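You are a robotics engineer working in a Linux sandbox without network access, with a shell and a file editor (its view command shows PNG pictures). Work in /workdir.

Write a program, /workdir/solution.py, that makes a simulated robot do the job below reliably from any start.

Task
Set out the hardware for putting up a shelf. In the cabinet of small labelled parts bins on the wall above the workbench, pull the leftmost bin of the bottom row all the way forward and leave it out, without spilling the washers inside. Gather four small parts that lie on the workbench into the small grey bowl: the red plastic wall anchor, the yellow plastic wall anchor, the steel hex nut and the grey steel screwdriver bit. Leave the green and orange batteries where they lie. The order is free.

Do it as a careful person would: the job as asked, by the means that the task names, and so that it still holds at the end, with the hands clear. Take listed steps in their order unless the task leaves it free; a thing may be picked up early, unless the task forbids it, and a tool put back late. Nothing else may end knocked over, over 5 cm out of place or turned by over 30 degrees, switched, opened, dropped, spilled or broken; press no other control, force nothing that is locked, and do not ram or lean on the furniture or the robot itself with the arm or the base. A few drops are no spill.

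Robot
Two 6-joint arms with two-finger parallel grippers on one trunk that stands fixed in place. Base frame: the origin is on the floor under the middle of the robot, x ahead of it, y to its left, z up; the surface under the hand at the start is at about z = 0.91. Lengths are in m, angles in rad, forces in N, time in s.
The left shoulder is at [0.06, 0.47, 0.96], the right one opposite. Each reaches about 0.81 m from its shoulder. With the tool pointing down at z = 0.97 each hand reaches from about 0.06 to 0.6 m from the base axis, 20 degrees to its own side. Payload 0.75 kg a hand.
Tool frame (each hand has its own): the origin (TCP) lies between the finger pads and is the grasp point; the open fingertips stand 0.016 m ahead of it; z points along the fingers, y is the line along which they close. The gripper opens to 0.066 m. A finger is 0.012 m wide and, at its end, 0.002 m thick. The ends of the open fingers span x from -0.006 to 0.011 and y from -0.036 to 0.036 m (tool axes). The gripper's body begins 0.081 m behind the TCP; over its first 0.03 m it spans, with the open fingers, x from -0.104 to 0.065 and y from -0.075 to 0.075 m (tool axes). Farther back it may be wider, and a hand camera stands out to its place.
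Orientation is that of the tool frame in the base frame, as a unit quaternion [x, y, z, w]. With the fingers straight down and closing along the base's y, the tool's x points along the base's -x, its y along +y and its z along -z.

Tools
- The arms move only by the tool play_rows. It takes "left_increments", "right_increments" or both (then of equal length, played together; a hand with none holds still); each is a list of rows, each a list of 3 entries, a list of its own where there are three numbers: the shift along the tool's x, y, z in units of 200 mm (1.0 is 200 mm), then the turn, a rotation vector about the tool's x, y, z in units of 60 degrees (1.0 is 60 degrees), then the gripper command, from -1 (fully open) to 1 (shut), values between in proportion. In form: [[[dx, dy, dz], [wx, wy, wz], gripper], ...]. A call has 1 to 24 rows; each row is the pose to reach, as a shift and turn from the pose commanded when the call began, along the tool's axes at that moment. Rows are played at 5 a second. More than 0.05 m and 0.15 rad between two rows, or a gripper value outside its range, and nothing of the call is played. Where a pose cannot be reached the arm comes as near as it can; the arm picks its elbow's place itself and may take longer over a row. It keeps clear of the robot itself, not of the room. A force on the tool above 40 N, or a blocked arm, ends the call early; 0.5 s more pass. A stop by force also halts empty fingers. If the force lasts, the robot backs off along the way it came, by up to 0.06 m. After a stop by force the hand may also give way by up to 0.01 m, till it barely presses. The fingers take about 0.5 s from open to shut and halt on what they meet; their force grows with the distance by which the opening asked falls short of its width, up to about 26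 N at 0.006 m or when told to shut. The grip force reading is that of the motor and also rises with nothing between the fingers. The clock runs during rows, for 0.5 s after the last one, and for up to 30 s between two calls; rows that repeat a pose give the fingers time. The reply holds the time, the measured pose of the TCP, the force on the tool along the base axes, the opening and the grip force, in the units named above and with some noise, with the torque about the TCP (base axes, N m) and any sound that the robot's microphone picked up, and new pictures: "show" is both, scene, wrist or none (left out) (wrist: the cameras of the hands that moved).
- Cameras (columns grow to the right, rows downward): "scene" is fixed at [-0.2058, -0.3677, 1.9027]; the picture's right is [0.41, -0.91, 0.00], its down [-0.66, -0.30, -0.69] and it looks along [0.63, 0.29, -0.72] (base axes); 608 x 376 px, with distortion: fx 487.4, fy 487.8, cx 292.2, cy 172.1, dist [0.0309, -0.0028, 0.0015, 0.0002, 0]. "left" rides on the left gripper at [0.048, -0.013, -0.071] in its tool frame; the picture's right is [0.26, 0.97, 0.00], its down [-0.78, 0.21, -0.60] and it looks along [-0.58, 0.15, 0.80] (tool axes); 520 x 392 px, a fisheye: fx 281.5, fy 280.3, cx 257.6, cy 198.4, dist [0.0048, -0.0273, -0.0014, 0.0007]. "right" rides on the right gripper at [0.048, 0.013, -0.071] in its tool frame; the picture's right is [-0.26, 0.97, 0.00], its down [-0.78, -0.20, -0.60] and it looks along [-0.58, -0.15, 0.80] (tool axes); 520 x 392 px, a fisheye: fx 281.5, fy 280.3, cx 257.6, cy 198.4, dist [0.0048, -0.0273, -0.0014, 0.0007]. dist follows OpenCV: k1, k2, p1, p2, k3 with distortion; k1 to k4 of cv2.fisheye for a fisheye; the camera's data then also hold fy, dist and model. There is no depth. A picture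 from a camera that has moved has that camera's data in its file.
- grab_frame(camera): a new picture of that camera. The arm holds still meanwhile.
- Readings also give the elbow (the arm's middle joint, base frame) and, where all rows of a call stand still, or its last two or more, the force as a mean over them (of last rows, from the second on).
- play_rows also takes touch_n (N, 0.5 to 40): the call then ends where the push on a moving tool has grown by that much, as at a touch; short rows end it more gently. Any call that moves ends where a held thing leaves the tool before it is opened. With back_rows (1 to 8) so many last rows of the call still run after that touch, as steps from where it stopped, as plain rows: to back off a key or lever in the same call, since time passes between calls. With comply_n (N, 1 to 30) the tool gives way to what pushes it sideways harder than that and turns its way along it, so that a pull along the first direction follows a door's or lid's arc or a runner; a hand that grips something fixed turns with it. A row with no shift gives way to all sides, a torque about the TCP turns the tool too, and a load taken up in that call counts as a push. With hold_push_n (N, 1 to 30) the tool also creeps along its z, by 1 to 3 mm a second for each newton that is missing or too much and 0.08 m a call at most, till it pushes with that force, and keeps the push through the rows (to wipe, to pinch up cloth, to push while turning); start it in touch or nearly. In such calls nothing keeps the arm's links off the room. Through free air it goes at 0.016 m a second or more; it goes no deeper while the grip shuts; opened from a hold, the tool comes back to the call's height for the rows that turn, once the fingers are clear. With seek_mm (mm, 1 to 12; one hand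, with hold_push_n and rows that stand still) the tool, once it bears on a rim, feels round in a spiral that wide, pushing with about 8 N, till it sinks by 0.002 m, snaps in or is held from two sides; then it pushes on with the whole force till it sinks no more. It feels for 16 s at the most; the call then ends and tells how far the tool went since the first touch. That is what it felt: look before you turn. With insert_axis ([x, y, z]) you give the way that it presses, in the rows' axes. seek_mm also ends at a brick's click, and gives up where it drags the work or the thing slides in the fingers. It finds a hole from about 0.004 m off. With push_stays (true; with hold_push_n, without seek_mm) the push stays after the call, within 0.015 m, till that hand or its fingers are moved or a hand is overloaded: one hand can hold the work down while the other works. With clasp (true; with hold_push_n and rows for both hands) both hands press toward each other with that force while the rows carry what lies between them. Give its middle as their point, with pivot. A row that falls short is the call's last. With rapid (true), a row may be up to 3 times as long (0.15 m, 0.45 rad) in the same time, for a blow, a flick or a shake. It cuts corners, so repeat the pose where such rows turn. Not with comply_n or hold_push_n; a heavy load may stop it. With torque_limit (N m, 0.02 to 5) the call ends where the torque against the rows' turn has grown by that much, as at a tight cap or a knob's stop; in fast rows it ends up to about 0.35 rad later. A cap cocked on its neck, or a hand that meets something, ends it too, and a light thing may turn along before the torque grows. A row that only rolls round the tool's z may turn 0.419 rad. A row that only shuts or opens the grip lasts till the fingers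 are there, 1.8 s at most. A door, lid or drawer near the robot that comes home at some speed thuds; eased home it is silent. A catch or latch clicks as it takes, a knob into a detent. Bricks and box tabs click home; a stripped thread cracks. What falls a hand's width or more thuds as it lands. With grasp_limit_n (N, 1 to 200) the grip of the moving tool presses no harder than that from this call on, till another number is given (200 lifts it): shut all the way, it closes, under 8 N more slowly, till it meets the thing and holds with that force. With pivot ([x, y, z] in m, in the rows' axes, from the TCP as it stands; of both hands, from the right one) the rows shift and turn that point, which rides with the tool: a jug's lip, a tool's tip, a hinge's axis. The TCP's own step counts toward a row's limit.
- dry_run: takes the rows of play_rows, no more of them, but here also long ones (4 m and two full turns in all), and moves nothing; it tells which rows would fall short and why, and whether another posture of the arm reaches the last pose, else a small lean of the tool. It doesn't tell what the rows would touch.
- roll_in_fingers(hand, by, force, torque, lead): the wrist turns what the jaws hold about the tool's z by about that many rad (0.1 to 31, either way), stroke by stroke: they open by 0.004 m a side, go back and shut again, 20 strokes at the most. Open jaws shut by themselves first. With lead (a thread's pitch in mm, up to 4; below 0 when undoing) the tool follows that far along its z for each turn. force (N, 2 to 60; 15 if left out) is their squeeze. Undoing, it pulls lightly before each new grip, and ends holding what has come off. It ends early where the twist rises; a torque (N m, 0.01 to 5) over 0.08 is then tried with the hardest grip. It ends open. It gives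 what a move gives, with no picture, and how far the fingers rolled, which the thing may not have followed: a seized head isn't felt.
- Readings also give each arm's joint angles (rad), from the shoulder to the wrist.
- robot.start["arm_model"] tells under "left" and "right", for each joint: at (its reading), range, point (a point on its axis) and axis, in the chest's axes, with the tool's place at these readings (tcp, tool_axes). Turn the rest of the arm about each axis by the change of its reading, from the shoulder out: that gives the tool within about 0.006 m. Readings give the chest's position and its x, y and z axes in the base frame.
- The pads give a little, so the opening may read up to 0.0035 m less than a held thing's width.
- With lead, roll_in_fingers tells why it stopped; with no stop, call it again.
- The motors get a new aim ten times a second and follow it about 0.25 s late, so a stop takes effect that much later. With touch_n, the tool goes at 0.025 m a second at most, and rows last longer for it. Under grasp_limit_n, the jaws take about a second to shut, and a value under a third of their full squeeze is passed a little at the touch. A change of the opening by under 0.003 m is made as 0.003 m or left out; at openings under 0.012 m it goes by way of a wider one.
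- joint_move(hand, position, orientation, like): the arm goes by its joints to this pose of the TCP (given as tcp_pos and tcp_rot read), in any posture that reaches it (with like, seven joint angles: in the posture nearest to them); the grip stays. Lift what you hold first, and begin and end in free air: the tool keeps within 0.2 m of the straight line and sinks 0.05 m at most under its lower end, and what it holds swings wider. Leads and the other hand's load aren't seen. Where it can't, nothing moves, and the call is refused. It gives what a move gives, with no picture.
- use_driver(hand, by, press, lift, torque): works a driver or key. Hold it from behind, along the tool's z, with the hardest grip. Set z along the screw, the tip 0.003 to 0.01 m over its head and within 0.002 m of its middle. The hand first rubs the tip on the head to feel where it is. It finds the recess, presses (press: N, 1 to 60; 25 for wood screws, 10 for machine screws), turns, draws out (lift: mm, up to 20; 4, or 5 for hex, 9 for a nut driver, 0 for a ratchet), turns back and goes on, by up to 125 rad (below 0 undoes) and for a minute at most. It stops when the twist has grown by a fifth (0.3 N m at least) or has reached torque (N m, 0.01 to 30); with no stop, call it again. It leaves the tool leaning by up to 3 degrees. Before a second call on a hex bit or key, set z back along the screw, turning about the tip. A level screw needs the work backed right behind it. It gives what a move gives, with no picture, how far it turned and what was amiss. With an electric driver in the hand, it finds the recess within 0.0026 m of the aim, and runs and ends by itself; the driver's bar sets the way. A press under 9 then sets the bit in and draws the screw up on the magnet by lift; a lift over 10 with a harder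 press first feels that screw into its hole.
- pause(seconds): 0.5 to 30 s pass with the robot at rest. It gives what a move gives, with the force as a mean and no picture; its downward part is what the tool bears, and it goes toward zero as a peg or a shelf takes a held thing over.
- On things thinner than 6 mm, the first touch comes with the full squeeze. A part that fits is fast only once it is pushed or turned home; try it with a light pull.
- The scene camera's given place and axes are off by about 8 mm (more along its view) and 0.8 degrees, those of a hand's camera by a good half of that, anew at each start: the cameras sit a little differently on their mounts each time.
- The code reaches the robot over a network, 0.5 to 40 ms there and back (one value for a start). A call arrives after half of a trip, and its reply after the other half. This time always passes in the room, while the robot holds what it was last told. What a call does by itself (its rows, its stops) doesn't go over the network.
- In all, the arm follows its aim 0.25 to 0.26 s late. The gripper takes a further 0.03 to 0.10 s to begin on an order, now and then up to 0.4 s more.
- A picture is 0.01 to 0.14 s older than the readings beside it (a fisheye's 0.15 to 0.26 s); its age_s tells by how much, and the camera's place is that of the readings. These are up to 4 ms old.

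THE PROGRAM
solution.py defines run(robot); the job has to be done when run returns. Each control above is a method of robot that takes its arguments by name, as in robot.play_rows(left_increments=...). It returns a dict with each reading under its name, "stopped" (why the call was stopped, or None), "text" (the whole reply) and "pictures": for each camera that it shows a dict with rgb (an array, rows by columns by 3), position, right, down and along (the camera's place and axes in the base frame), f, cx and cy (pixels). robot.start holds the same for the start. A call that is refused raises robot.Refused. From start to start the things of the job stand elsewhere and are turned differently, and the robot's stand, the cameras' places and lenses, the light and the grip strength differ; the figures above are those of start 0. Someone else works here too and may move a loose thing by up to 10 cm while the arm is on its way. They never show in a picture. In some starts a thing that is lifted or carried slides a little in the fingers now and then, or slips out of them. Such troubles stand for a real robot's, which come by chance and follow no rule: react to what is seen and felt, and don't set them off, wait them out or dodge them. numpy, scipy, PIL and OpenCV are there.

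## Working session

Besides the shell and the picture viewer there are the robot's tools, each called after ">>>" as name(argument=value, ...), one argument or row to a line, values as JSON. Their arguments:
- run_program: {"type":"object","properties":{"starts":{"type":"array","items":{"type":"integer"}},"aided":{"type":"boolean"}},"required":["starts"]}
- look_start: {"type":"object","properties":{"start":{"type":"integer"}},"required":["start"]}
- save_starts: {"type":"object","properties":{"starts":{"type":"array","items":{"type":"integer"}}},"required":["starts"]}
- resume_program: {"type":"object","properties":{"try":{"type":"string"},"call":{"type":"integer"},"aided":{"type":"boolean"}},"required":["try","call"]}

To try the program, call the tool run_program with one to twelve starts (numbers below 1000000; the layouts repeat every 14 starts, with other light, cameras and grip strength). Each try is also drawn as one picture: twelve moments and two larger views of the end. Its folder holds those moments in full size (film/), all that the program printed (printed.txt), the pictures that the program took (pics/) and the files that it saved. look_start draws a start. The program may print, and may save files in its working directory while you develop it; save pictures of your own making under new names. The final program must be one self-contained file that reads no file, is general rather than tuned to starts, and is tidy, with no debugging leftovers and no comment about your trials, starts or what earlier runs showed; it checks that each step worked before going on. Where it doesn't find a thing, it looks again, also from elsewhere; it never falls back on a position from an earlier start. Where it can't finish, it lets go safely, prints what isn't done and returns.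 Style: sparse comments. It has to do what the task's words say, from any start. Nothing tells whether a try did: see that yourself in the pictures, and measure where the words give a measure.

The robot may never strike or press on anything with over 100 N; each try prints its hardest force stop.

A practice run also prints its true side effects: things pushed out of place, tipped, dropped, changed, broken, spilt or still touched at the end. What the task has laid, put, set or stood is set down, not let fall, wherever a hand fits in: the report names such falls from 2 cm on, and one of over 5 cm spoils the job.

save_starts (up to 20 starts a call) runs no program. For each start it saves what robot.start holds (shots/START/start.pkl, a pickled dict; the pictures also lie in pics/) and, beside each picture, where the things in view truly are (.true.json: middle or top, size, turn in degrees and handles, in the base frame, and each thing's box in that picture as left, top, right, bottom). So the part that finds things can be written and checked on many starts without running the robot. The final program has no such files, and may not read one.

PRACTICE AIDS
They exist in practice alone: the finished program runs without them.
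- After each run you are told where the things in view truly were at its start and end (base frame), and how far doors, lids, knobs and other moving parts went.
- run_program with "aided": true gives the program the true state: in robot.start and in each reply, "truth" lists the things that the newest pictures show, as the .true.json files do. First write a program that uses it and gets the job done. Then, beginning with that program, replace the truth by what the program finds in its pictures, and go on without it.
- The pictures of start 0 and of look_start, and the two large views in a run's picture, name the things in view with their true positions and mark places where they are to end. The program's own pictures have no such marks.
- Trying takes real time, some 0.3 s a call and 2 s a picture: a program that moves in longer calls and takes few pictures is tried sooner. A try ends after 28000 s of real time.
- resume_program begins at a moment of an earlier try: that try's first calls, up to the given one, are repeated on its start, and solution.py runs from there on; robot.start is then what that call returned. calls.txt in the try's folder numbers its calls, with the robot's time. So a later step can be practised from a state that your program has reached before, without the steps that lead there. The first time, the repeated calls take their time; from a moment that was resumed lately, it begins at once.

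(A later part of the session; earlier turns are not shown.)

```bash
cd /workdir && sed -n 450,900p dev/main.py
```

```text
        """A short, exact move. The shoulder, which has most play, rests; the tool leans a little instead."""
        along, axis, _ = self.forearm()
        swing = (target - self.position) @ along / (TOOL_LENGTH * np.cross(axis, self.rotation[:, 2]) @ along)
        self.go(target, Rot.from_rotvec(swing * axis).as_matrix() @ self.rotation, step=0.005, shoulder=False)

    def lower(self, target, ease=True):
        """Sink to the target, or till the tool bears lightly on something; with ease, take the push back."""
        stalled = 0.0
        while self.position[2] > target[2] + 0.0005:
            before, step = self.position, 0.0018
            self.nudge(before + np.r_[np.clip(0.7 * (target - before)[:2], -0.002, 0.002), -step])
            stalled = max(0.0, stalled + 0.7 * step - (before - self.position)[2])
            if stalled > (0.0005 if self.force @ self.forearm()[2] > 11 else 0.006):
                if ease:
                    self.play([(self.position + rise * UP, self.rotation) for rise in (0, stalled + 0.001)])
                break

    def rise(self, height):
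        """Go straight up, leaning further if the reach requires it."""
        for _ in range(3):
            if self.position[2] < height - 0.012:
                point = np.r_[self.position[:2], height]
                self.move(point, self.in_reach(point, self.rotation), step=0.015)

    def park(self):
        for _ in range(3):
            if np.linalg.norm(self.position - self.home[0]) > 0.04:
                self.rise(HOVER)
                self.move(*self.home)

    def grip(self, width):
        self.width = min(width, OPEN)
        self.play([self.home] * 4)

    def picture(self):
        time.sleep(0.25)
        picture = self.robot.grab_frame(camera=self.side)["pictures"][self.side]
        return View(picture, self.position, self.rotation, self.opening)

    def look(self):
        return self.picture().mount(self.camera_shift)

    def look_from(self, stations):
        views = []
        for x, y, yaw in stations:
            point = np.array([x, y * self.sign, 1.14])
            self.move(point, self.facing(point, -yaw * self.sign), OPEN)
            views.append(self.picture())
        self.park()
        if self.camera_shift is None:
            self.camera_shift = camera_shift(views)
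        return [view.mount(self.camera_shift) for view in views]


class Gathering:
    STATIONS = (((0.30, 0.43, 0), (0.29, 0.31, 0), (0.29, 0.19, 0.1), (0.29, 0.08, 0.3)),
                ((0.38, 0.42, 0.2), (0.38, 0.26, 0.3), (0.36, 0.08, 0.7), (0.25, 0.04, 0.2), (0.24, 0.36, -0.2)))
    BOWL_LEAN, PICK_LEAN = np.radians(25.5), np.radians(40)

    def __init__(self, arms):
        self.arms = arms
        self.bowl = None
        self.placed = set()

    def run(self):
        """Fetch what lies on the bench till a fresh look finds nothing left; gives what is missing."""
        stations, empty_looks = self.STATIONS[0], 0
        for _ in range(7):
            found = self.survey(stations)
            if not found and len(self.placed) == len(PARTS):
                break
            if found and self.bowl is not None:
                for name, places in found.items():
                    self.placed.discard(name)
                    self.fetch(name, places)
            else:
                empty_looks += 1
                if empty_looks > 2:
                    break
            stations = self.STATIONS[empty_looks % 2]
        return [name for name in PARTS if name not in self.placed]

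    def survey(self, stations):
        for arm in self.arms:
            arm.park()
        views = [view for arm in self.arms for view in arm.look_from(stations)]
        bowls = [bowl for view in views for bowl in find_bowl(view, view.position + [0.1, 0, 0], 0.27)
                 if self.within_reach(bowl.xy)]
        self.bowl = max(bowls, key=lambda bowl: bowl.score).xy if bowls else None
        plans = [Plan(view, view.position + [0.12, 0, 0], 0.26, 0.00125) for view in views]
        found = {}
        for name, kind in PARTS.items():
            least = 0.75 if name in self.placed else kind.least
            seen = [part for plan in plans for part in self.on_bench(plan, name, least)]
            for part in sorted(seen, key=lambda part: -part.score):
                if all(np.linalg.norm(part.xy - xy) > 0.05 for xy in found.get(name, [])):
                    found.setdefault(name, []).append(part.xy)
        return found

    def within_reach(self, xy):
        return min(arm.lean(np.r_[xy, BENCH + 0.07]) for arm in self.arms) < self.PICK_LEAN

    def on_bench(self, plan, name, least):
        return [part for part in find_parts(plan, name, least) if self.within_reach(part.xy)
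                and (self.bowl is None or np.linalg.norm(part.xy - self.bowl) > 0.045)]

    def fetch(self, name, places):
        xy = places.pop(0)
        for _ in range(5):
            arm, direct = self.choose_arm(xy)
            for other in self.arms:
                if other is not arm:
                    other.park()
            try:
                spot = None if direct else self.handover_spot(arm)
                part, plan = self.hover(arm, name, xy)
                if part is None:
                    if not places:
                        return
                    xy = places.pop(0)
                    continue
                xy = part.xy
                if self.choose_arm(xy) != (arm, direct) and np.linalg.norm(xy - plan.xy.mean((0, 1))) > 0.02:
                    continue
                self.pick(arm, name, part, plan)
                if direct and self.put_in_bowl(arm, name):
                    self.placed.add(name)
                    return
                xy = self.set_down(arm, spot)
            except StepFailed as trouble:
                print(f"{name}: {trouble}")
                xy = self.recover(arm, xy)

    def bowl_lean(self, arm):
        return arm.lean(np.r_[self.bowl, BENCH + 0.03], heights=(0, CARRY - BENCH - 0.03))

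    def choose_arm(self, xy):
        """The arm to pick with, and whether it also reaches into the bowl."""
        leans = {arm: arm.lean(np.r_[xy, BENCH + 0.07]) for arm in self.arms}
        by_reach = sorted(self.arms, key=lambda arm: np.linalg.norm(xy - arm.shoulder[:2]))
        for arm in by_reach:
            if self.serves_bowl(arm) and leans[arm] <= max(np.radians(14), leans[by_reach[0]]):
                return arm, True
        return by_reach[0], False

    def serves_bowl(self, arm):
        return self.bowl_lean(arm) <= max(self.BOWL_LEAN, min(map(self.bowl_lean, self.arms)))

    def hover(self, arm, name, xy):
        point = np.r_[xy, HOVER]
        arm.rise(CARRY)
        arm.go(point, arm.facing(point), OPEN)
        view = arm.look()
        self.follow_bowl(view)
        plan = Plan(view, xy, 0.17, 0.001)
        parts = self.on_bench(plan, name, PARTS[name].least - 0.05)
        return (parts[0] if parts else None), plan

    def follow_bowl(self, view):
        bowls = find_bowl(view, self.bowl, 0.19)
        if bowls:
            self.bowl = bowls[0].xy
        return bool(bowls)

    def grasp_rotation(self, arm, kind, part, plan, gap):
        """The most upright grasp in reach that keeps the fingers off the bowl and other things."""
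        period = np.pi / 3 if kind.hexagon else np.pi
        azimuth = arm.azimuth(part.xy)
        yaws = azimuth + wrap(part.yaw - azimuth + period * np.arange(round(np.pi / period)), np.pi)
        outline = [(TIP_NEAR, KNEE), (TIP_FAR, SPINE), (TIP_FAR, FINGER[-1]), (TIP_NEAR, FINGER[6])]
        fingers = np.vstack([finger_points(along_edges(outline)[0], side, gap) for side in (-1, 1)]) - FINGERTIP
        a, b = beyond(plan.xy - part.xy, kind, part.yaw)
        clutter = blur(plan.taken * ((a > 0.003) | (b > 0.003)), 2)

        def cost(yaw, lean):
            rotation = pointing_down(yaw, lean)
            if not arm.reaches(np.r_[part.xy, BENCH + 0.05] - rotation @ FINGERTIP, rotation):
                return np.inf
            points = fingers @ rotation.T + np.r_[part.xy, 0]
            low = points[points[:, 2] < BOWL_HEIGHT + 0.005]
            in_bowl = max(0, BOWL_RADIUS + 0.006 - np.linalg.norm(low[:, :2] - self.bowl, axis=1).min())
            cells = np.clip(np.int32((low[:, :2] - plan.xy[0, 0]) / plan.pitch), 0, len(clutter) - 1)
            in_clutter = np.average(clutter[cells[:, 0], cells[:, 1]], weights=1 + 2 * (low[:, 2] < 0.018))
            return (6 * np.linalg.norm(lean) + 6 * abs(rotation[2, 1]) + 0.3 * abs(yaw - azimuth)
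                    + 800 * in_bowl + 8 * in_clutter)

        options = [(yaw, lean) for yaw in yaws for lean in offsets(0.7, 0.05).reshape(-1, 2)]
        return pointing_down(*min(options, key=lambda option: cost(*option)))

    def pick(self, arm, name, part, plan):
        kind = PARTS[name]
        gap = kind.width + 0.016
        rotation = self.grasp_rotation(arm, kind, part, plan, gap)
        tips = np.vstack([finger_points([TIP_NEAR, TIP_FAR], side, gap) for side in (-1, 1)])
        contact = BENCH - (tips @ rotation[2]).min()

        def above(xy, height):
            return np.r_[xy - (rotation @ (FINGERTIP - 0.004 * UP))[:2], contact + height]

        start = above(part.xy, 0.085)
        arm.go(start, arm.in_reach(start, rotation), gap)
        for height, step in ((0.05, 0.012), (0.024, 0.008)):
            arm.go(above(part.xy, height), rotation, step=step)
            part = self.sight(arm, name, part)
            if part is None:
                raise StepFailed("it no longer lies under the hand")
        for _ in range(3):
            arm.nudge(above(part.xy, 0.014))
            arm.nudge(above(part.xy, 0.008))
            arm.lower(above(part.xy, -0.008), ease=False)
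            part = self.sight(arm, name, part) or part
            off = np.abs((above(part.xy, 0) - arm.position) * [1, 1, 0] @ rotation)
            if off[0] < max(0.0035, kind.length / 6) and off[1] < 0.0055 and arm.position[2] < contact + 0.007:
                break
            arm.nudge(arm.position + 0.018 * UP)
        arm.grip(0)
        if not kind.held[0] < arm.opening < kind.held[1]:
            arm.grip(gap)
            raise StepFailed("the grasp missed")
        arm.rise(CARRY)
        self.check_held(arm)

    @staticmethod
    def sight(arm, name, part):
        """The part from close by, if it still lies as it did."""
        for seen in find_parts(Plan(arm.look(), part.xy, 0.055, 0.0006), name, 0.35, alone=0.7):
            turned = not PARTS[name].hexagon and abs(wrap(seen.yaw - part.yaw, np.pi)) > 0.35
            if np.linalg.norm(seen.xy - part.xy) < 0.02 and not turned:
                return seen
        return None

    @staticmethod
    def check_held(arm):
        if arm.opening < 0.002:
            raise StepFailed("it slipped from the fingers")

    def put_in_bowl(self, arm, name):
        """False, with the part still held, if the bowl has gone beyond this arm's reach."""
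        kind = PARTS[name]
        for _ in range(5):
            if not self.serves_bowl(arm):
                return False
            expected, rotation = self.bowl, arm.leaning(self.bowl, self.bowl_lean(arm))
            depth = BENCH + BOWL_FLOOR + 0.006 + 0.003 * len(self.placed)
            offset = depth * UP - rotation @ (FINGERTIP - [0, kind.beside, 0])

            def inside(height):
                return backed(np.r_[self.bowl, 0] + offset, rotation, height)

            arm.go(inside(CARRY - offset[2]), rotation, step=0.025)
            self.check_held(arm)
            if not self.follow_bowl(arm.look()):
                self.seek_bowl(arm)
                continue
            if np.linalg.norm(self.bowl - expected) > 0.025:
                continue
            expected = self.bowl
            arm.go(inside(0.05), rotation, step=0.012)
            self.follow_bowl(arm.look())
            if np.linalg.norm(self.bowl - expected) > 0.015:
                arm.rise(CARRY)
                continue
            arm.go(inside(0.02), rotation, step=0.008)
            arm.nudge(inside(0.008))
            arm.lower(inside(0))
            self.check_held(arm)
            arm.grip(arm.opening + 0.012)
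            arm.move(backed(arm.position, rotation, CARRY - arm.position[2]), step=0.015)
            return True
        raise StepFailed("the bowl was not found")

    def seek_bowl(self, arm):
        """Look from higher up, down the fingers: they hide what lies further out."""
        for further in (0, 0.08, -0.08):
            aim = np.r_[self.bowl + further * heading(arm.azimuth(self.bowl)), BENCH + BOWL_HEIGHT]
            rotation = arm.leaning(aim, arm.lean(aim, 0.012, (0.14,)))
            arm.go(backed(aim, rotation, 0.14), rotation)
            if self.follow_bowl(arm.look()):
                return

    def handover_spot(self, arm):
        """A bare place on the bench that both arms reach."""
        point = np.array([0.33, 0.02 * arm.sign, HOVER + 0.03])
        arm.rise(CARRY)
        arm.go(point, arm.facing(point, -0.3 * arm.sign))
        view = arm.look()
        self.follow_bowl(view)
        plan = Plan(view, np.array([0.34, 0.0]), 0.16, 0.002)
        bare = np.uint8(blur(plan.free, 1) > 0.6) * (plan.distance(self.bowl) > BOWL_RADIUS + 0.02)
        room = np.minimum(cv2.distanceTransform(np.pad(bare, 1), cv2.DIST_L2, 5)[1:-1, 1:-1] * plan.pitch, 0.045)
        stretch = np.max([plan.distance(each.shoulder[:2]) for each in self.arms], axis=0)
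        score = room - np.maximum(stretch - 0.56, 0) - 0.01 * stretch
        return plan.xy[np.unravel_index(score.argmax(), score.shape)]

    def set_down(self, arm, spot):
        spot = self.handover_spot(arm) if spot is None else spot
        rotation = arm.facing(np.r_[spot, BENCH + 0.06], -0.5 * arm.sign)
        place = np.r_[spot, BENCH] - rotation @ FINGERTIP
        start = np.r_[place[:2], CARRY]
        arm.go(start, arm.facing(start, -0.5 * arm.sign), step=0.025)
        arm.go(place + 0.024 * UP, rotation, step=0.012)
        arm.nudge(place + 0.012 * UP)
        arm.lower(place - 0.005 * UP)
        arm.grip(arm.opening + 0.014)
        arm.rise(CARRY)
        return spot

    def recover(self, arm, xy):
        """Free the hand after a failed step; gives the place to look for the part."""
        held = arm.width == 0
        arm.rise(CARRY)
        for _ in range(3 if held and arm.opening > 0.002 else 0):
            try:
                return self.set_down(arm, None)
            except StepFailed:
                arm.rise(CARRY)
        return arm.position[:2] if held else xy


class BinPull:
    # A flatter tool would line up with the forearm, where the wrist cannot follow.
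    LOOKING, PULLING = (pointing_down(0, (tilt, 0)) for tilt in np.radians([60, 75]))

    def __init__(self, arms):
        self.arms = arms
        self.out = 0.0

    def run(self):
        for arm in self.arms:
            pulled = any(self.try_from(arm, y * arm.sign) for y in (0.47, 0.58, 0.33, 0.18))
            arm.park()
            if pulled:
                return True
        return False

    def try_from(self, arm, y):
        for _ in range(3):
            try:
                pose = self.look_for_cabinet(arm, y)
                if pose is None:
                    break
                self.draw(arm, self.take_tab(arm, pose))
                self.let_go(arm)
                return True
            except StepFailed as trouble:
                print(f"bin: {trouble}")
                self.let_go(arm)
        return False

    def look_for_cabinet(self, arm, y):
        for _ in range(3):
            arm.go(np.array([0.5, y, 1.19]), self.LOOKING, OPEN)
            pose = find_cabinet(arm.look())
            if pose is None or abs(pose[1] - 0.015 - y) < 0.02:
                return pose
            y = pose[1] - 0.015
            if not arm.reaches(np.array([0.5, y, 1.19]), self.LOOKING):
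                return None
        return pose

    def take_tab(self, arm, pose):
        """Grip the tab by its sides, moving only forward; gives the tool's x for the shut bin."""
        tool = self.PULLING

        def before_tab(back, left=0.0):
            tips = Rot.from_rotvec(pose[3:]).inv().apply(arm.position + tool @ FINGERTIP - pose[:3])
            return arm.position + TAB_ROOT + [-back - self.out, left, 0] - tips

        arm.go(before_tab(max(0.11 - self.out, 0.06), 0.012), tool, step=0.03)
        pose = fit_cabinet(arm.look(), pose)
        arm.go(before_tab(0.045, 0.006), tool, step=0.012)
        pose = fit_cabinet(arm.look(), pose)
        target = before_tab(0.007)
        for back in (0.02, 0.01, 0.004, 0):
            if (target - arm.position)[0] > back + 0.0015:
                arm.move(target - [back, 0, 0], tool, 0.05, step=0.004)
        arm.grip(0)
        if not 0.02 < arm.opening < 0.033:
            raise StepFailed("the tab is not between the fingers")
        return arm.position[0] + self.out

    def draw(self, arm, shut):
        """Pull along the runners till the bin comes to its stop."""
        drag, strain = [], 0.0
        for _ in range(40):
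            before = arm.position[0]
            left = BIN_TRAVEL - (shut - before)
            self.out = max(self.out, BIN_TRAVEL - left - 0.01)
            step = 0.012 if 0.022 < left < BIN_TRAVEL - 0.003 else 0.0015
            moved = arm.move(arm.position - [step, 0, 0], step=0.004)
            if arm.opening < 0.02:
                raise StepFailed("the tab slipped from the fingers")
            drag.append(arm.force[0])
            strain = max(0.0, strain + 0.6 * step - (before - arm.position[0]))
            if left < 0.012 and (not moved or strain > 0.0005 and drag[-1] > np.median(drag[-7:]) + 5):
                return
            if not moved:
                break
        raise StepFailed("it does not come all the way")

    def let_go(self, arm):
        arm.grip(0.05)
        arm.move(arm.position + [-0.03, 0, 0.003], step=0.008)
        arm.move(np.array([0.5, arm.position[1], 1.19]), self.LOOKING, OPEN, step=0.02)


def run(robot):
    arms = [Arm(robot, side) for side in ("right", "left")]
    missing = Gathering(arms).run()
    pulled = BinPull(arms).run()
    for name in missing:
        print(f"Not done: the {name} is not known to be in the bowl.")
    if not pulled:
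        print("Not done: the bin is not pulled all the way out.")
    if pulled and not missing:
        print("Done: the four parts are in the bowl and the bin is out.")
```

```bash
cd /workdir && cat dev/debug.py dev/faults2.py summ.py showlog.py t20.py; ls runs | tail -30
```

```text
import pickle as _pk, sys as _sys, time as _tm, traceback as _tb
np.set_printoptions(precision=4, suppress=True, linewidth=200)
_F = open('log.txt', 'w'); _P = []; _N = [0]
def _log(*a): print(*a, file=_F, flush=True)
def _who():
    f = _sys._getframe(2); n = []
    while f and len(n) < 3:
        if f.f_code.co_name not in ('go', 'move', '_w', '<listcomp>', 'look', 'nudge'): n.append(f.f_code.co_name)
        f = f.f_back
    return '<'.join(n[:2])
_move, _picture, _run = Arm.play, Arm.picture, run
class _R:
    def __init__(s, r): s.r = r; s.start = r.start; s.Refused = r.Refused; s.last = r.start
    def play_rows(s, **k): _N[0] += 1; s.last = s.r.play_rows(**k); return s.last
    def grab_frame(s, **k): _N[0] += 1; s.pic = s.r.grab_frame(**k); return s.pic
def _m(s, *a, **k):
    ok = _move(s, *a, **k); L = s.robot.last
    _log(_N[0], s.side[0], _who(), 't%.0f' % L['time_s'], (s.position * 1000).round(1), 'e', ((s.position - getattr(s, '_t', s.position)) * 1000).round(1), 'L', np.sign(s.lead).astype(int), 'lean %.0f d%.0f' % (np.degrees(np.arccos(min(1, -s.rotation[2, 2]))), 1000 * np.linalg.norm(s.wrist(s.position, s.rotation))), 'F', np.round(s.forearm() @ s.force).astype(int), s.opening,
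         '' if ok else 'STOP ' + str(L['stopped'])[:150], *['SHORT ' + l[:150] for l in L['text'].split('\n') if 'reach' in l], *[l[:100] for l in L['text'].split('\n') if 'sound' in l or 'microph' in l])
    return ok
def _p(s):
    v = _picture(s)
    _P.append(dict(tag=_who(), cam=s.side, pic=s.robot.pic['pictures'][s.side], truth=s.robot.pic.get('truth'), pose=(s.position, s.rotation, s.opening), shift=s.camera_shift))
    _log(_N[0], 'PIC', len(_P) - 1, _who(), list(s.robot.pic) if len(_P) == 1 else ''); return v
_mv = Arm.move
def _w(s, t, *a, **k):
    s._t = t; return _mv(s, t, *a, **k)
Arm.play, Arm.picture, Arm.move = _m, _p, _w
def _spy(name, show):
    f = globals()[name]
    def _w(*a, **k):
        r = f(*a, **k); t = show(r, *a)
        if t: _log('   ', name, t)
        return r
    globals()[name] = _w
_spy('find_parts', lambda r, p, n, *l: r and n + ' ' + '; '.join('%.2f %s %.0f' % (s.score, (s.xy * 1000).round(1), np.degrees(s.yaw)) for s in r))
_spy('find_bowl', lambda r, *a: r and '; '.join('%.2f %s' % (s.score, (s.xy * 1000).round(1)) for s in r))
_spy('camera_shift', lambda r, *a: str((r * 1000).round(1)))
_spy('find_cabinet', lambda r, *a: str(r))
_spy('fit_edges', lambda r, *a: '%s hit %.1f of %.1f' % (r[0], r[1].sum(), r[2].sum()))
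_print = print
def print(*a, **k):
    _print(*a, **k)
    if 'file' not in k: _log('PRINT', *a)
def run(robot):
    try:
        _run(_R(robot))
    finally:
        _pk.dump(_P, open('log.pkl', 'wb'))

_S = {}
_put = Gathering.put_in_bowl
def _f_put(s, arm, name):
    if 'rng' not in _S: _S['rng'] = np.random.default_rng(int(arm.robot.start['pictures']['scene']['rgb'].sum()) % 9973)
    r = _S['rng']
    if name not in _S:
        _S[name] = 1
        d = arm.position[:2] - s.bowl
        xy = s.bowl + r.uniform(0.06, 0.075) * heading(np.arctan2(d[1], d[0]) + r.uniform(-0.3, 0.3))
        rot = arm.facing(np.r_[xy, CARRY]); p = np.r_[xy - (rot @ FINGERTIP)[:2], CARRY]
        arm.go(p, rot); _log('PRINT fault: drop', name, xy - s.bowl); arm.grip(0.03); arm.grip(0); s.check_held(arm)
    return _put(s, arm, name)
Gathering.put_in_bowl = _f_put
import sys, re, glob
for d in sorted(sum([glob.glob(f'runs/{a}*') for a in sys.argv[1:]], [])):
    try: L = open(d + '/log.txt').read().split('\n')
    except FileNotFoundError: continue
    print('==', d[5:]); name = ''; out = ''; last = None; worst = 0
    for l in L:
        m = re.match(r'\s+find_parts (\w+ \w+) (\S+) \[\s*(\S+)\s+(\S+)\s*\]', l)
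        if m: name = m[1].split()[0][:3]; last = m; continue
        if 'PRINT' in l and 'Done: the four' not in l: out += '\n   ' + l[:110] + '\n'
        m = re.match(r'(\d+) (\w) (\S+) t(\d+) \[(.*?)\] e \[(.*?)\] L .*? lean (\d+) d(\d+) F \[(.*?)\] (\S+)(.*)', l)
        if not m: continue
        p = [float(x) for x in m[5].split()]; e = [float(x) for x in m[6].split()]
        if m[11].strip(): out += f'\n   {m[1]} {m[3]} {p} {m[11][:110]}\n'
        if m[3] == 'grip<pick' and float(m[10]) != 0 and float(m[10]) < 0.0225 or m[3] == 'grip<pick' and float(m[10]) == 0:
            out += f' | {m[1]} {m[2]} {name} {last[2]} z{p[2]:.0f} L{m[7]} d{m[8]} op{1000*float(m[10]):.1f}'
        if m[3] == 'grip<put_in_bowl': out += f' put z{p[2]:.0f} L{m[7]}'
        if m[3] == 'grip<set_down': out += f' SET {p}'
        if m[3] == 'grip<take_tab': out += f' | tab {p} L{m[7]} op{1000*float(m[10]):.1f}'; x0 = p[0]
        if m[3] == 'draw' or m[3].startswith('draw'): dr = f' drawn {x0 - p[0]:.1f} F{m[9].split()[0]}'
        if m[3] == 'grip<let_go' and 'dr' in dir(): out += dr; del dr
    print(out)
import pickle,sys,cv2,numpy as np,glob
run=glob.glob(f'runs/{sys.argv[1]}*')[0]
L=pickle.load(open(run+'/log.pkl','rb'))
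if len(sys.argv)==2:
    print([(i,l['tag']) for i,l in enumerate(L)]); sys.exit()
cols,sc=int(sys.argv[2]),float(sys.argv[3])
ims=[]
for i in map(int,sys.argv[4:]):
    im=cv2.resize(L[i]['pic']['rgb'][:,:,::-1].copy(),None,fx=sc,fy=sc,interpolation=cv2.INTER_CUBIC if sc>1 else cv2.INTER_AREA)
    cv2.putText(im,f"{i} {L[i]['tag']}",(40,16),0,0.5,(0,255,255),1); ims.append(im)
H=max(i.shape[0] for i in ims);W=max(i.shape[1] for i in ims)
M=np.zeros((H*((len(ims)+cols-1)//cols),W*cols,3),np.uint8)
for k,i in enumerate(ims): M[k//cols*H:k//cols*H+i.shape[0],k%cols*W:k%cols*W+i.shape[1]]=i
cv2.imwrite('v/a.png',M)
import pickle, sys, numpy as np, cv2
sys.path.insert(0, 'dev')
import main as M
from PIL import Image
run, name, x, y = sys.argv[1], sys.argv[2], float(sys.argv[3]), float(sys.argv[4])
P = pickle.load(open(f'runs/{run}/log.pkl', 'rb')); rows = []
for i in map(int, sys.argv[5:]):
    p = P[i]; v = M.View(p['pic'], *p['pose']).mount([q['shift'] for q in P if q['cam'] == p['cam']][-1])
    plan = M.Plan(v, v.position + [0.12, 0, 0], 0.26, 0.00125)
    c = np.unravel_index(plan.distance([x, y]).argmin(), plan.seen.shape); sl = np.s_[max(c[0] - 40, 0):c[0] + 40, max(c[1] - 40, 0):c[1] + 40]
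    rgb = v.sample(np.dstack([plan.xy, np.full(plan.seen.shape, 0.914)]))[0]
    g = lambda a: np.dstack([a] * 3) * 255
    rows.append(np.vstack([cv2.resize(np.clip(a[sl], 0, 255).astype(np.uint8), (200, 200)) for a in (rgb, g(plan.likeness(M.PARTS[name].tint)), g(plan.free))]))
    k = plan.likeness(M.PARTS[name].tint)[sl] > 0.5
    print(i, [(round(float(s.score), 2), s.xy.round(3).tolist()) for s in M.find_parts(plan, name, 0.3) if np.linalg.norm(s.xy - [x, y]) < 0.05], np.median(plan.tint[sl][k], 0).round(2) if k.any() else '')
Image.fromarray(np.hstack(rows)).save('v/a.png')
011_start107
011_start111
011_start98
012_start113
012_start115
012_start116
012_start119
012_start120
012_start122
012_start123
012_start124
013_start127
013_start129
013_start131
014_start129
014_start132
014_start135
014_start139
015_start1001
015_start1002
015_start1003
015_start1004
015_start1005
015_start1006
015_start132
015_start139
016_start1004
016_start1008
016_start1010
016_start1012
```

```bash
cd /workdir && python3 summ.py 016 | cut -c1-260 | head -150; ls runs/016_start1004; ls runs/016_start1004/film
```

```text
== 016_start1004
 | 33 r hex 0.92 z928 L3 d410 op20.6
   PRINT fault: drop hex nut [ 0.016  -0.0627]

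   PRINT hex nut: it slipped from the fingers
 | 55 r scr 0.91 z928 L3 d402 op5.1
   PRINT fault: drop screwdriver bit [-0.0131 -0.0645]

   PRINT screwdriver bit: it slipped from the fingers
 | 82 l red 0.90 z925 L2 d514 op7.3
   PRINT fault: drop red anchor [0.0474 0.0506]

   PRINT red anchor: it slipped from the fingers
 | 107 l yel 0.88 z925 L5 d375 op6.7
   PRINT fault: drop yellow anchor [0.0016 0.0685]

   PRINT yellow anchor: it slipped from the fingers
 | 135 l yel 0.92 z956 L43 d468 op0.0
   PRINT yellow anchor: the grasp missed
 | 176 l yel 0.70 z924 L44 d407 op0.0
   PRINT yellow anchor: the grasp missed
 | 216 l yel 0.87 z923 L43 d426 op0.0
   PRINT yellow anchor: the grasp missed
 | 257 l yel 0.84 z924 L43 d418 op0.0
   PRINT yellow anchor: the grasp missed
 | 295 l red 0.94 z925 L3 d488 op6.5 put z938 L9 | 346 l yel 0.83 z923 L43 d418 op0.0
   PRINT yellow anchor: the grasp missed
 | 384 l yel 0.88 z924 L44 d424 op0.0
   PRINT yellow anchor: the grasp missed
 | 424 l yel 0.87 z924 L43 d428 op0.0
   PRINT yellow anchor: the grasp missed
 | 464 l yel 0.80 z924 L43 d417 op0.0
   PRINT yellow anchor: the grasp missed
 | 503 l yel 0.79 z923 L44 d412 op0.0
   PRINT yellow anchor: the grasp missed
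 | 564 l yel 0.79 z924 L44 d412 op0.0
   PRINT yellow anchor: the grasp missed
 | 602 l yel 0.84 z925 L44 d416 op0.0
   PRINT yellow anchor: the grasp missed
 | 642 l yel 0.87 z924 L44 d424 op0.0
   PRINT yellow anchor: the grasp missed
 | 683 l yel 0.77 z924 L44 d405 op0.0
   PRINT yellow anchor: the grasp missed
 | 723 l yel 0.89 z923 L44 d421 op0.0
   PRINT yellow anchor: the grasp missed
 | 785 l yel 0.90 z924 L44 d424 op0.0
   PRINT yellow anchor: the grasp missed
 | 825 l yel 0.82 z925 L44 d415 op0.0
   PRINT yellow anchor: the grasp missed
 | 866 l yel 0.88 z924 L44 d426 op0.0
   PRINT yellow anchor: the grasp missed
 | 908 l yel 0.77 z924 L44 d416 op0.0
   PRINT yellow anchor: the grasp missed
 | 949 l yel 0.74 z924 L45 d403 op0.0
   PRINT yellow anchor: the grasp missed
 | 1009 l yel 0.81 z924 L43 d420 op0.0
   PRINT yellow anchor: the grasp missed
 | 1050 l yel 0.84 z923 L43 d418 op0.0
   PRINT yellow anchor: the grasp missed
 | 1091 l yel 0.87 z923 L44 d423 op0.0
   PRINT yellow anchor: the grasp missed
 | 1132 l yel 0.82 z924 L44 d416 op0.0
   PRINT yellow anchor: the grasp missed
 | 1172 l yel 0.80 z922 L44 d412 op0.0
   PRINT yellow anchor: the grasp missed
 | 1231 l yel 0.88 z924 L43 d425 op0.0
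   PRINT yellow anchor: the grasp missed
 | 1271 l yel 0.80 z924 L44 d416 op0.0
   PRINT yellow anchor: the grasp missed
 | 1311 l yel 0.88 z926 L43 d427 op0.0
   PRINT yellow anchor: the grasp missed
 | 1351 l yel 0.86 z923 L44 d425 op0.0
   PRINT yellow anchor: the grasp missed
 | 1392 l yel 0.87 z924 L44 d424 op0.0
   PRINT yellow anchor: the grasp missed
 | 1451 l yel 0.86 z923 L44 d422 op0.0
   PRINT yellow anchor: the grasp missed
 | 1493 l yel 0.86 z924 L45 d422 op0.0
   PRINT yellow anchor: the grasp missed
 | 1533 l yel 0.86 z924 L43 d427 op0.0
   PRINT yellow anchor: the grasp missed
 | 1572 l yel 0.88 z924 L44 d423 op0.0
   PRINT yellow anchor: the grasp missed
 | 1612 l yel 0.87 z924 L44 d425 op0.0
   PRINT yellow anchor: the grasp missed
 | tab [743.1, -485.0, 1156.8] L75 op27.2 drawn 90.3 F26
   PRINT Not done: the hex nut is not known to be in the bowl.

   PRINT Not done: the screwdriver bit is not known to be in the bowl.

   PRINT Not done: the yellow anchor is not known to be in the bowl.

== 016_start1008
 | 36 r hex 0.91 z926 L2 d503 op20.6
   PRINT fault: drop hex nut [ 0.0317 -0.0666]

   PRINT hex nut: it slipped from the fingers
 | 56 r hex 0.90 z928 L13 d484 op20.6 put z939 L1 | 88 r scr 0.93 z926 L3 d441 op5.3
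   PRINT fault: drop screwdriver bit [-0.0138 -0.06  ]

   PRINT screwdriver bit: it slipped from the fingers
 | 109 r scr 0.79 z926 L3 d440 op5.6 put z942 L1 | 141 l red 0.79 z926 L1 d516 op6.6
   PRINT fault: drop red anchor [-0.0497  0.0346]

   PRINT red anchor: it slipped from the fingers
 | 166 l yel 0.86 z926 L3 d408 op7.3
   PRINT fault: drop yellow anchor [-0.0018  0.064 ]

   PRINT yellow anchor: it slipped from the fingers
 | 215 l yel 0.99 z926 L4 d545 op7.7 put z942 L23 | tab [744.7, -476.1, 1153.6] L75 op27.3 drawn 91.0 F30
   PRINT Not done: the red anchor is not known to be in the bowl.

== 016_start1010
 | 34 r hex 0.89 z927 L4 d268 op20.5
   PRINT fault: drop hex nut [ 0.0004 -0.0628]

   PRINT hex nut: it slipped from the fingers
 | 56 r scr 0.96 z927 L4 d303 op5.0
   PRINT fault: drop screwdriver bit [-0.0259 -0.0686]

   PRINT screwdriver bit: it slipped from the fingers
 | 77 r scr 0.67 z928 L3 d453 op5.8 put z939 L3 | 108 l red 0.87 z927 L3 d448 op7.3
   PRINT fault: drop red anchor [-0.0467  0.0401]

   PRINT red anchor: it slipped from the fingers
 | 132 l red 0.74 z927 L28 d443 op7.4 put z942 L16 | 162 l yel 0.85 z926 L3 d459 op6.2
   PRINT fault: drop yellow anchor [0.0051 0.0736]

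   PRINT yellow anchor: it slipped from the fingers

   174 pick<fetch [365.7, 49.5, 947.3]   SHORT left hand out of reach, approached as far as the arm can: row 5 (row 5: the arm can't take that pose f

   175 pick<fetch [365.5, 49.8, 946.9]   SHORT left hand out of reach, approached as far as the arm can: row 1 (row 1: the arm can't take that pose f

   176 lower<pick [365.4, 49.4, 947.2]   SHORT left hand out of reach, approached as far as the arm can: row 1 (row 1: the arm can't take that pose f

   177 lower<pick [365.4, 49.2, 947.6]   SHORT left hand out of reach, approached as far as the arm can: row 1 (row 1: the arm can't take that pose f

   178 lower<pick [364.4, 49.1, 947.2]   SHORT left hand out of reach, approached as far as the arm can: row 1 (row 1: the arm can't take that pose f

   179 lower<pick [364.3, 48.8, 947.7]   SHORT left hand out of reach, approached as far as the arm can: row 3 (row 3: the arm can't take that pose f

   180 lower<pick [363.2, 48.7, 946.7]   SHORT left hand out of reach, approached as far as the arm can: row 1 (row 1: the arm can't take that pose f

   182 pick<fetch [364.7, 48.6, 948.5]   SHORT left hand out of reach, approached as far as the arm can: row 4 (row 4: the arm can't take that pose f

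   184 pick<fetch [363.9, 43.6, 959.7]   SHORT left hand out of reach, approached as far as the arm can: row 1 (row 1: joint 6 at its end (1 is at th

   188 lower<pick [364.0, 60.6, 935.8]   SHORT left hand out of reach, approached as far as the arm can: row 1 (row 1: the arm can't take that pose f

calls.txt
film
film.png
log.pkl
log.txt
pics
printed.txt
solution.py
00_0s.png
01_53s.png
02_98s.png
03_176s.png
04_271s.png
05_417s.png
06_603s.png
07_744s.png
08_923s.png
09_1196s.png
10_1470s.png
11_1769s.png
```

```bash
cd /workdir && python3 showlog.py 016_start1004 | cut -c1-1800; python3 showlog.py 016_start1008 | cut -c1-2500; grep -n "PIC\|PRINT\|find_parts\|find_bowl" runs/016_start1008/log.txt | sed -n 60,140p | cut -c1-170
```

```text
[(0, 'look_from<survey'), (1, 'look_from<survey'), (2, 'look_from<survey'), (3, 'look_from<survey'), (4, 'look_from<survey'), (5, 'look_from<survey'), (6, 'look_from<survey'), (7, 'look_from<survey'), (8, 'hover<fetch'), (9, 'sight<pick'), (10, 'sight<pick'), (11, 'sight<pick'), (12, 'hover<fetch'), (13, 'hover<fetch'), (14, 'sight<pick'), (15, 'sight<pick'), (16, 'sight<pick'), (17, 'hover<fetch'), (18, 'hover<fetch'), (19, 'hover<fetch'), (20, 'sight<pick'), (21, 'sight<pick'), (22, 'sight<pick'), (23, 'hover<fetch'), (24, 'hover<fetch'), (25, 'hover<fetch'), (26, 'sight<pick'), (27, 'sight<pick'), (28, 'sight<pick'), (29, 'hover<fetch'), (30, 'sight<pick'), (31, 'sight<pick'), (32, 'sight<pick'), (33, 'sight<pick'), (34, 'sight<pick'), (35, 'hover<fetch'), (36, 'sight<pick'), (37, 'sight<pick'), (38, 'sight<pick'), (39, 'sight<pick'), (40, 'hover<fetch'), (41, 'sight<pick'), (42, 'sight<pick'), (43, 'sight<pick'), (44, 'sight<pick'), (45, 'hover<fetch'), (46, 'sight<pick'), (47, 'sight<pick'), (48, 'sight<pick'), (49, 'sight<pick'),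 (50, 'look_from<survey'), (51, 'look_from<survey'), (52, 'look_from<survey'), (53, 'look_from<survey'), (54, 'look_from<survey'), (55, 'look_from<survey'), (56, 'look_from<survey'), (57, 'look_from<survey'), (58, 'hover<fetch'), (59, 'sight<pick'), (60, 'sight<pick'), (61, 'sight<pick'), (62, 'put_in_bowl<_f_put'), (63, 'put_in_bowl<_f_put'), (64, 'hover<fetch'), (65, 'sight<pick'), (66, 'sight<pick'), (67, 'sight<pick'), (68, 'sight<pick'), (69, 'hover<fetch'), (70, 'sight<pick'), (71, 'sight<pick'), (72, 'sight<pick'), (73, 'sight<pick'), (74, 'hover<fetch'), (75, 'sight<pick'), (76, 'sight<pick'), (77, 'sight<pick'), (78, 'sight<pick'), (79, 'hover<fetch'), (80, 'sight<pick'), (81, 'sight<pick'), (82, 'sight<pick'), (83, 'sight<pick'),
[(0, 'look_from<survey'), (1, 'look_from<survey'), (2, 'look_from<survey'), (3, 'look_from<survey'), (4, 'look_from<survey'), (5, 'look_from<survey'), (6, 'look_from<survey'), (7, 'look_from<survey'), (8, 'hover<fetch'), (9, 'sight<pick'), (10, 'sight<pick'), (11, 'sight<pick'), (12, 'hover<fetch'), (13, 'sight<pick'), (14, 'sight<pick'), (15, 'sight<pick'), (16, 'put_in_bowl<_f_put'), (17, 'put_in_bowl<_f_put'), (18, 'hover<fetch'), (19, 'sight<pick'), (20, 'sight<pick'), (21, 'sight<pick'), (22, 'hover<fetch'), (23, 'sight<pick'), (24, 'sight<pick'), (25, 'sight<pick'), (26, 'put_in_bowl<_f_put'), (27, 'put_in_bowl<_f_put'), (28, 'hover<fetch'), (29, 'sight<pick'), (30, 'sight<pick'), (31, 'sight<pick'), (32, 'hover<fetch'), (33, 'hover<fetch'), (34, 'sight<pick'), (35, 'sight<pick'), (36, 'sight<pick'), (37, 'hover<fetch'), (38, 'look_from<survey'), (39, 'look_from<survey'), (40, 'look_from<survey'), (41, 'look_from<survey'), (42, 'look_from<survey'), (43, 'look_from<survey'), (44, 'look_from<survey'), (45, 'look_from<survey'), (46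, 'hover<fetch'), (47, 'hover<fetch'), (48, 'sight<pick'), (49, 'sight<pick'), (50, 'sight<pick'), (51, 'put_in_bowl<_f_put'), (52, 'put_in_bowl<_f_put'), (53, 'look_from<survey'), (54, 'look_from<survey'), (55, 'look_from<survey'), (56, 'look_from<survey'), (57, 'look_from<survey'), (58, 'look_from<survey'), (59, 'look_from<survey'), (60, 'look_from<survey'), (61, 'hover<fetch'), (62, 'look_from<survey'), (63, 'look_from<survey'), (64, 'look_from<survey'), (65, 'look_from<survey'), (66, 'look_from<survey'), (67, 'look_from<survey'), (68, 'look_from<survey'), (69, 'look_from<survey'), (70, 'hover<fetch'), (71, 'look_from<survey'), (72, 'look_from<survey'), (73, 'look_from<survey'), (74, 'look_from<survey'), (75, 'look_from<survey'), (76, 'look_from<survey'), (77, 'look_from<survey'), (78, 'look_from<survey'), (79, 'hover<fetch'), (80, 'look_from<survey'), (81, 'look_from<survey'), (82, 'look_from<survey'), (83, 'look_from<survey'), (84, 'look_from<survey'), (85, 'look_from<survey'), (86, 'look_from<survey'), (87, 'look_from<survey'), (88, 'hover<fetch'), (89, 'look_from<survey'), (90, 'look_from<survey'), (91, 'look_from<survey'), (92, 'look_from<survey'), (93, 'look_from<survey'), (94, 'look_from<survey'), (95, 'look_from<survey'), (96, 'look_from<survey'), (97, 'hover<fetch'), (98, 'look_for_cabinet<try_from'), (99, 'take_tab<try_from'), (100, 'take_tab<try_from')]
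166:    find_parts screwdriver bit 0.67 [ 346.2 -163.1] 7
169:97 PIC 23 sight<pick 
170:    find_parts screwdriver bit 0.92 [ 341.7 -166.3] 8; 0.39 [ 341.7 -166.3] 8
172:99 PIC 24 sight<pick 
173:    find_parts screwdriver bit 0.87 [ 341.7 -166.7] 8
182:108 PIC 25 sight<pick 
183:    find_parts screwdriver bit 0.79 [ 342.1 -167.3] 8
187:112 PIC 26 put_in_bowl<_f_put 
190:    find_bowl 0.39 [380.9 -66.6]
192:114 PIC 27 put_in_bowl<_f_put 
194:    find_bowl 0.37 [380.3 -67.3]
207:127 PIC 28 hover<fetch 
209:    find_bowl 0.72 [380.8 -76.3]
210:    find_parts red anchor 0.86 [277.3  29. ] 50
213:130 PIC 29 sight<pick 
214:    find_parts red anchor 0.78 [274.4  28.6] 49
216:132 PIC 30 sight<pick 
217:    find_parts red anchor 0.78 [273.5  27.7] 49
225:140 PIC 31 sight<pick 
226:    find_parts red anchor 0.79 [273.2  27.6] 49
230:PRINT fault: drop red anchor [-0.0497  0.0346]
233:PRINT red anchor: it slipped from the fingers
237:149 PIC 32 hover<fetch 
240:    find_bowl 0.84 [380.1 -64.7]
243:152 PIC 33 hover<fetch 
246:    find_bowl 0.41 [371.2 -72.1]
247:    find_parts yellow anchor 0.98 [297.3 175.4] -68
250:155 PIC 34 sight<pick 
251:    find_parts yellow anchor 0.99 [295.4 175. ] -68
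253:157 PIC 35 sight<pick 
254:    find_parts yellow anchor 0.99 [294.2 175.1] -68
262:165 PIC 36 sight<pick 
263:    find_parts yellow anchor 0.86 [292.8 177. ] -64
267:PRINT fault: drop yellow anchor [-0.0018  0.064 ]
270:PRINT yellow anchor: it slipped from the fingers
274:174 PIC 37 hover<fetch 
277:    find_bowl 0.57 [382.6 -65.3]
281:178 PIC 38 look_from<survey 
283:180 PIC 39 look_from<survey 
285:182 PIC 40 look_from<survey 
287:184 PIC 41 look_from<survey 
290:187 PIC 42 look_from<survey 
292:189 PIC 43 look_from<survey 
294:191 PIC 44 look_from<survey 
296:193 PIC 45 look_from<survey 
304:    find_bowl 0.44 [379.1 -62.3]
309:    find_bowl 1.00 [380.9 -63. ]
323:    find_bowl 0.54 [382.8 -74. ]
324:    find_parts red anchor 0.50 [339.1 -12.4] 74
325:    find_parts red anchor 0.72 [338.9 -17. ] 69
326:    find_parts red anchor 0.74 [344.3 -20.3] 69
327:    find_parts yellow anchor 0.89 [313.5  24. ] -26
328:    find_parts yellow anchor 0.98 [316.6  21.4] -26
329:    find_parts yellow anchor 0.99 [319.1  18.3] -32
330:    find_parts yellow anchor 0.99 [324.4  14.5] -31
332:196 PIC 46 hover<fetch 
336:    find_bowl 0.65 [381.4 -64.9]
339:199 PIC 47 hover<fetch 
343:    find_parts yellow anchor 0.99 [321.5  15.2] -30
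346:202 PIC 48 sight<pick 
347:    find_parts yellow anchor 1.00 [320.5  14.3] -30
349:204 PIC 49 sight<pick 
350:    find_parts yellow anchor 0.99 [319.8  13.9] -30
360:214 PIC 50 sight<pick 
361:    find_parts yellow anchor 0.99 [319.4  13.8] -30
365:218 PIC 51 put_in_bowl<_f_put 
368:    find_bowl 0.56 [381.3 -69.9]
370:220 PIC 52 put_in_bowl<_f_put 
374:    find_bowl 0.44 [380.5 -69.9]
386:232 PIC 53 look_from<survey 
388:234 PIC 54 look_from<survey 
390:236 PIC 55 look_from<survey 
392:238 PIC 56 look_from<survey 
395:241 PIC 57 look_from<survey 
397:243 PIC 58 look_from<survey 
399:245 PIC 59 look_from<survey 
401:247 PIC 60 look_from<survey 
410:    find_bowl 0.43 [379.1 -63.1]
414:    find_bowl 1.00 [380.7 -62.8]
428:    find_bowl 0.57 [382.6 -73.5]
429:    find_parts red anchor 0.59 [338.7 -12.4] 72
```

```bash
cd /workdir && python3 showlog.py 016_start1008 3 1 32 37 46 43 44 45 && cp v/a.png v/b.png && python3 showlog.py 016_start1004 3 1 12 17 29 36 37 38
```

```text
(no output)
```

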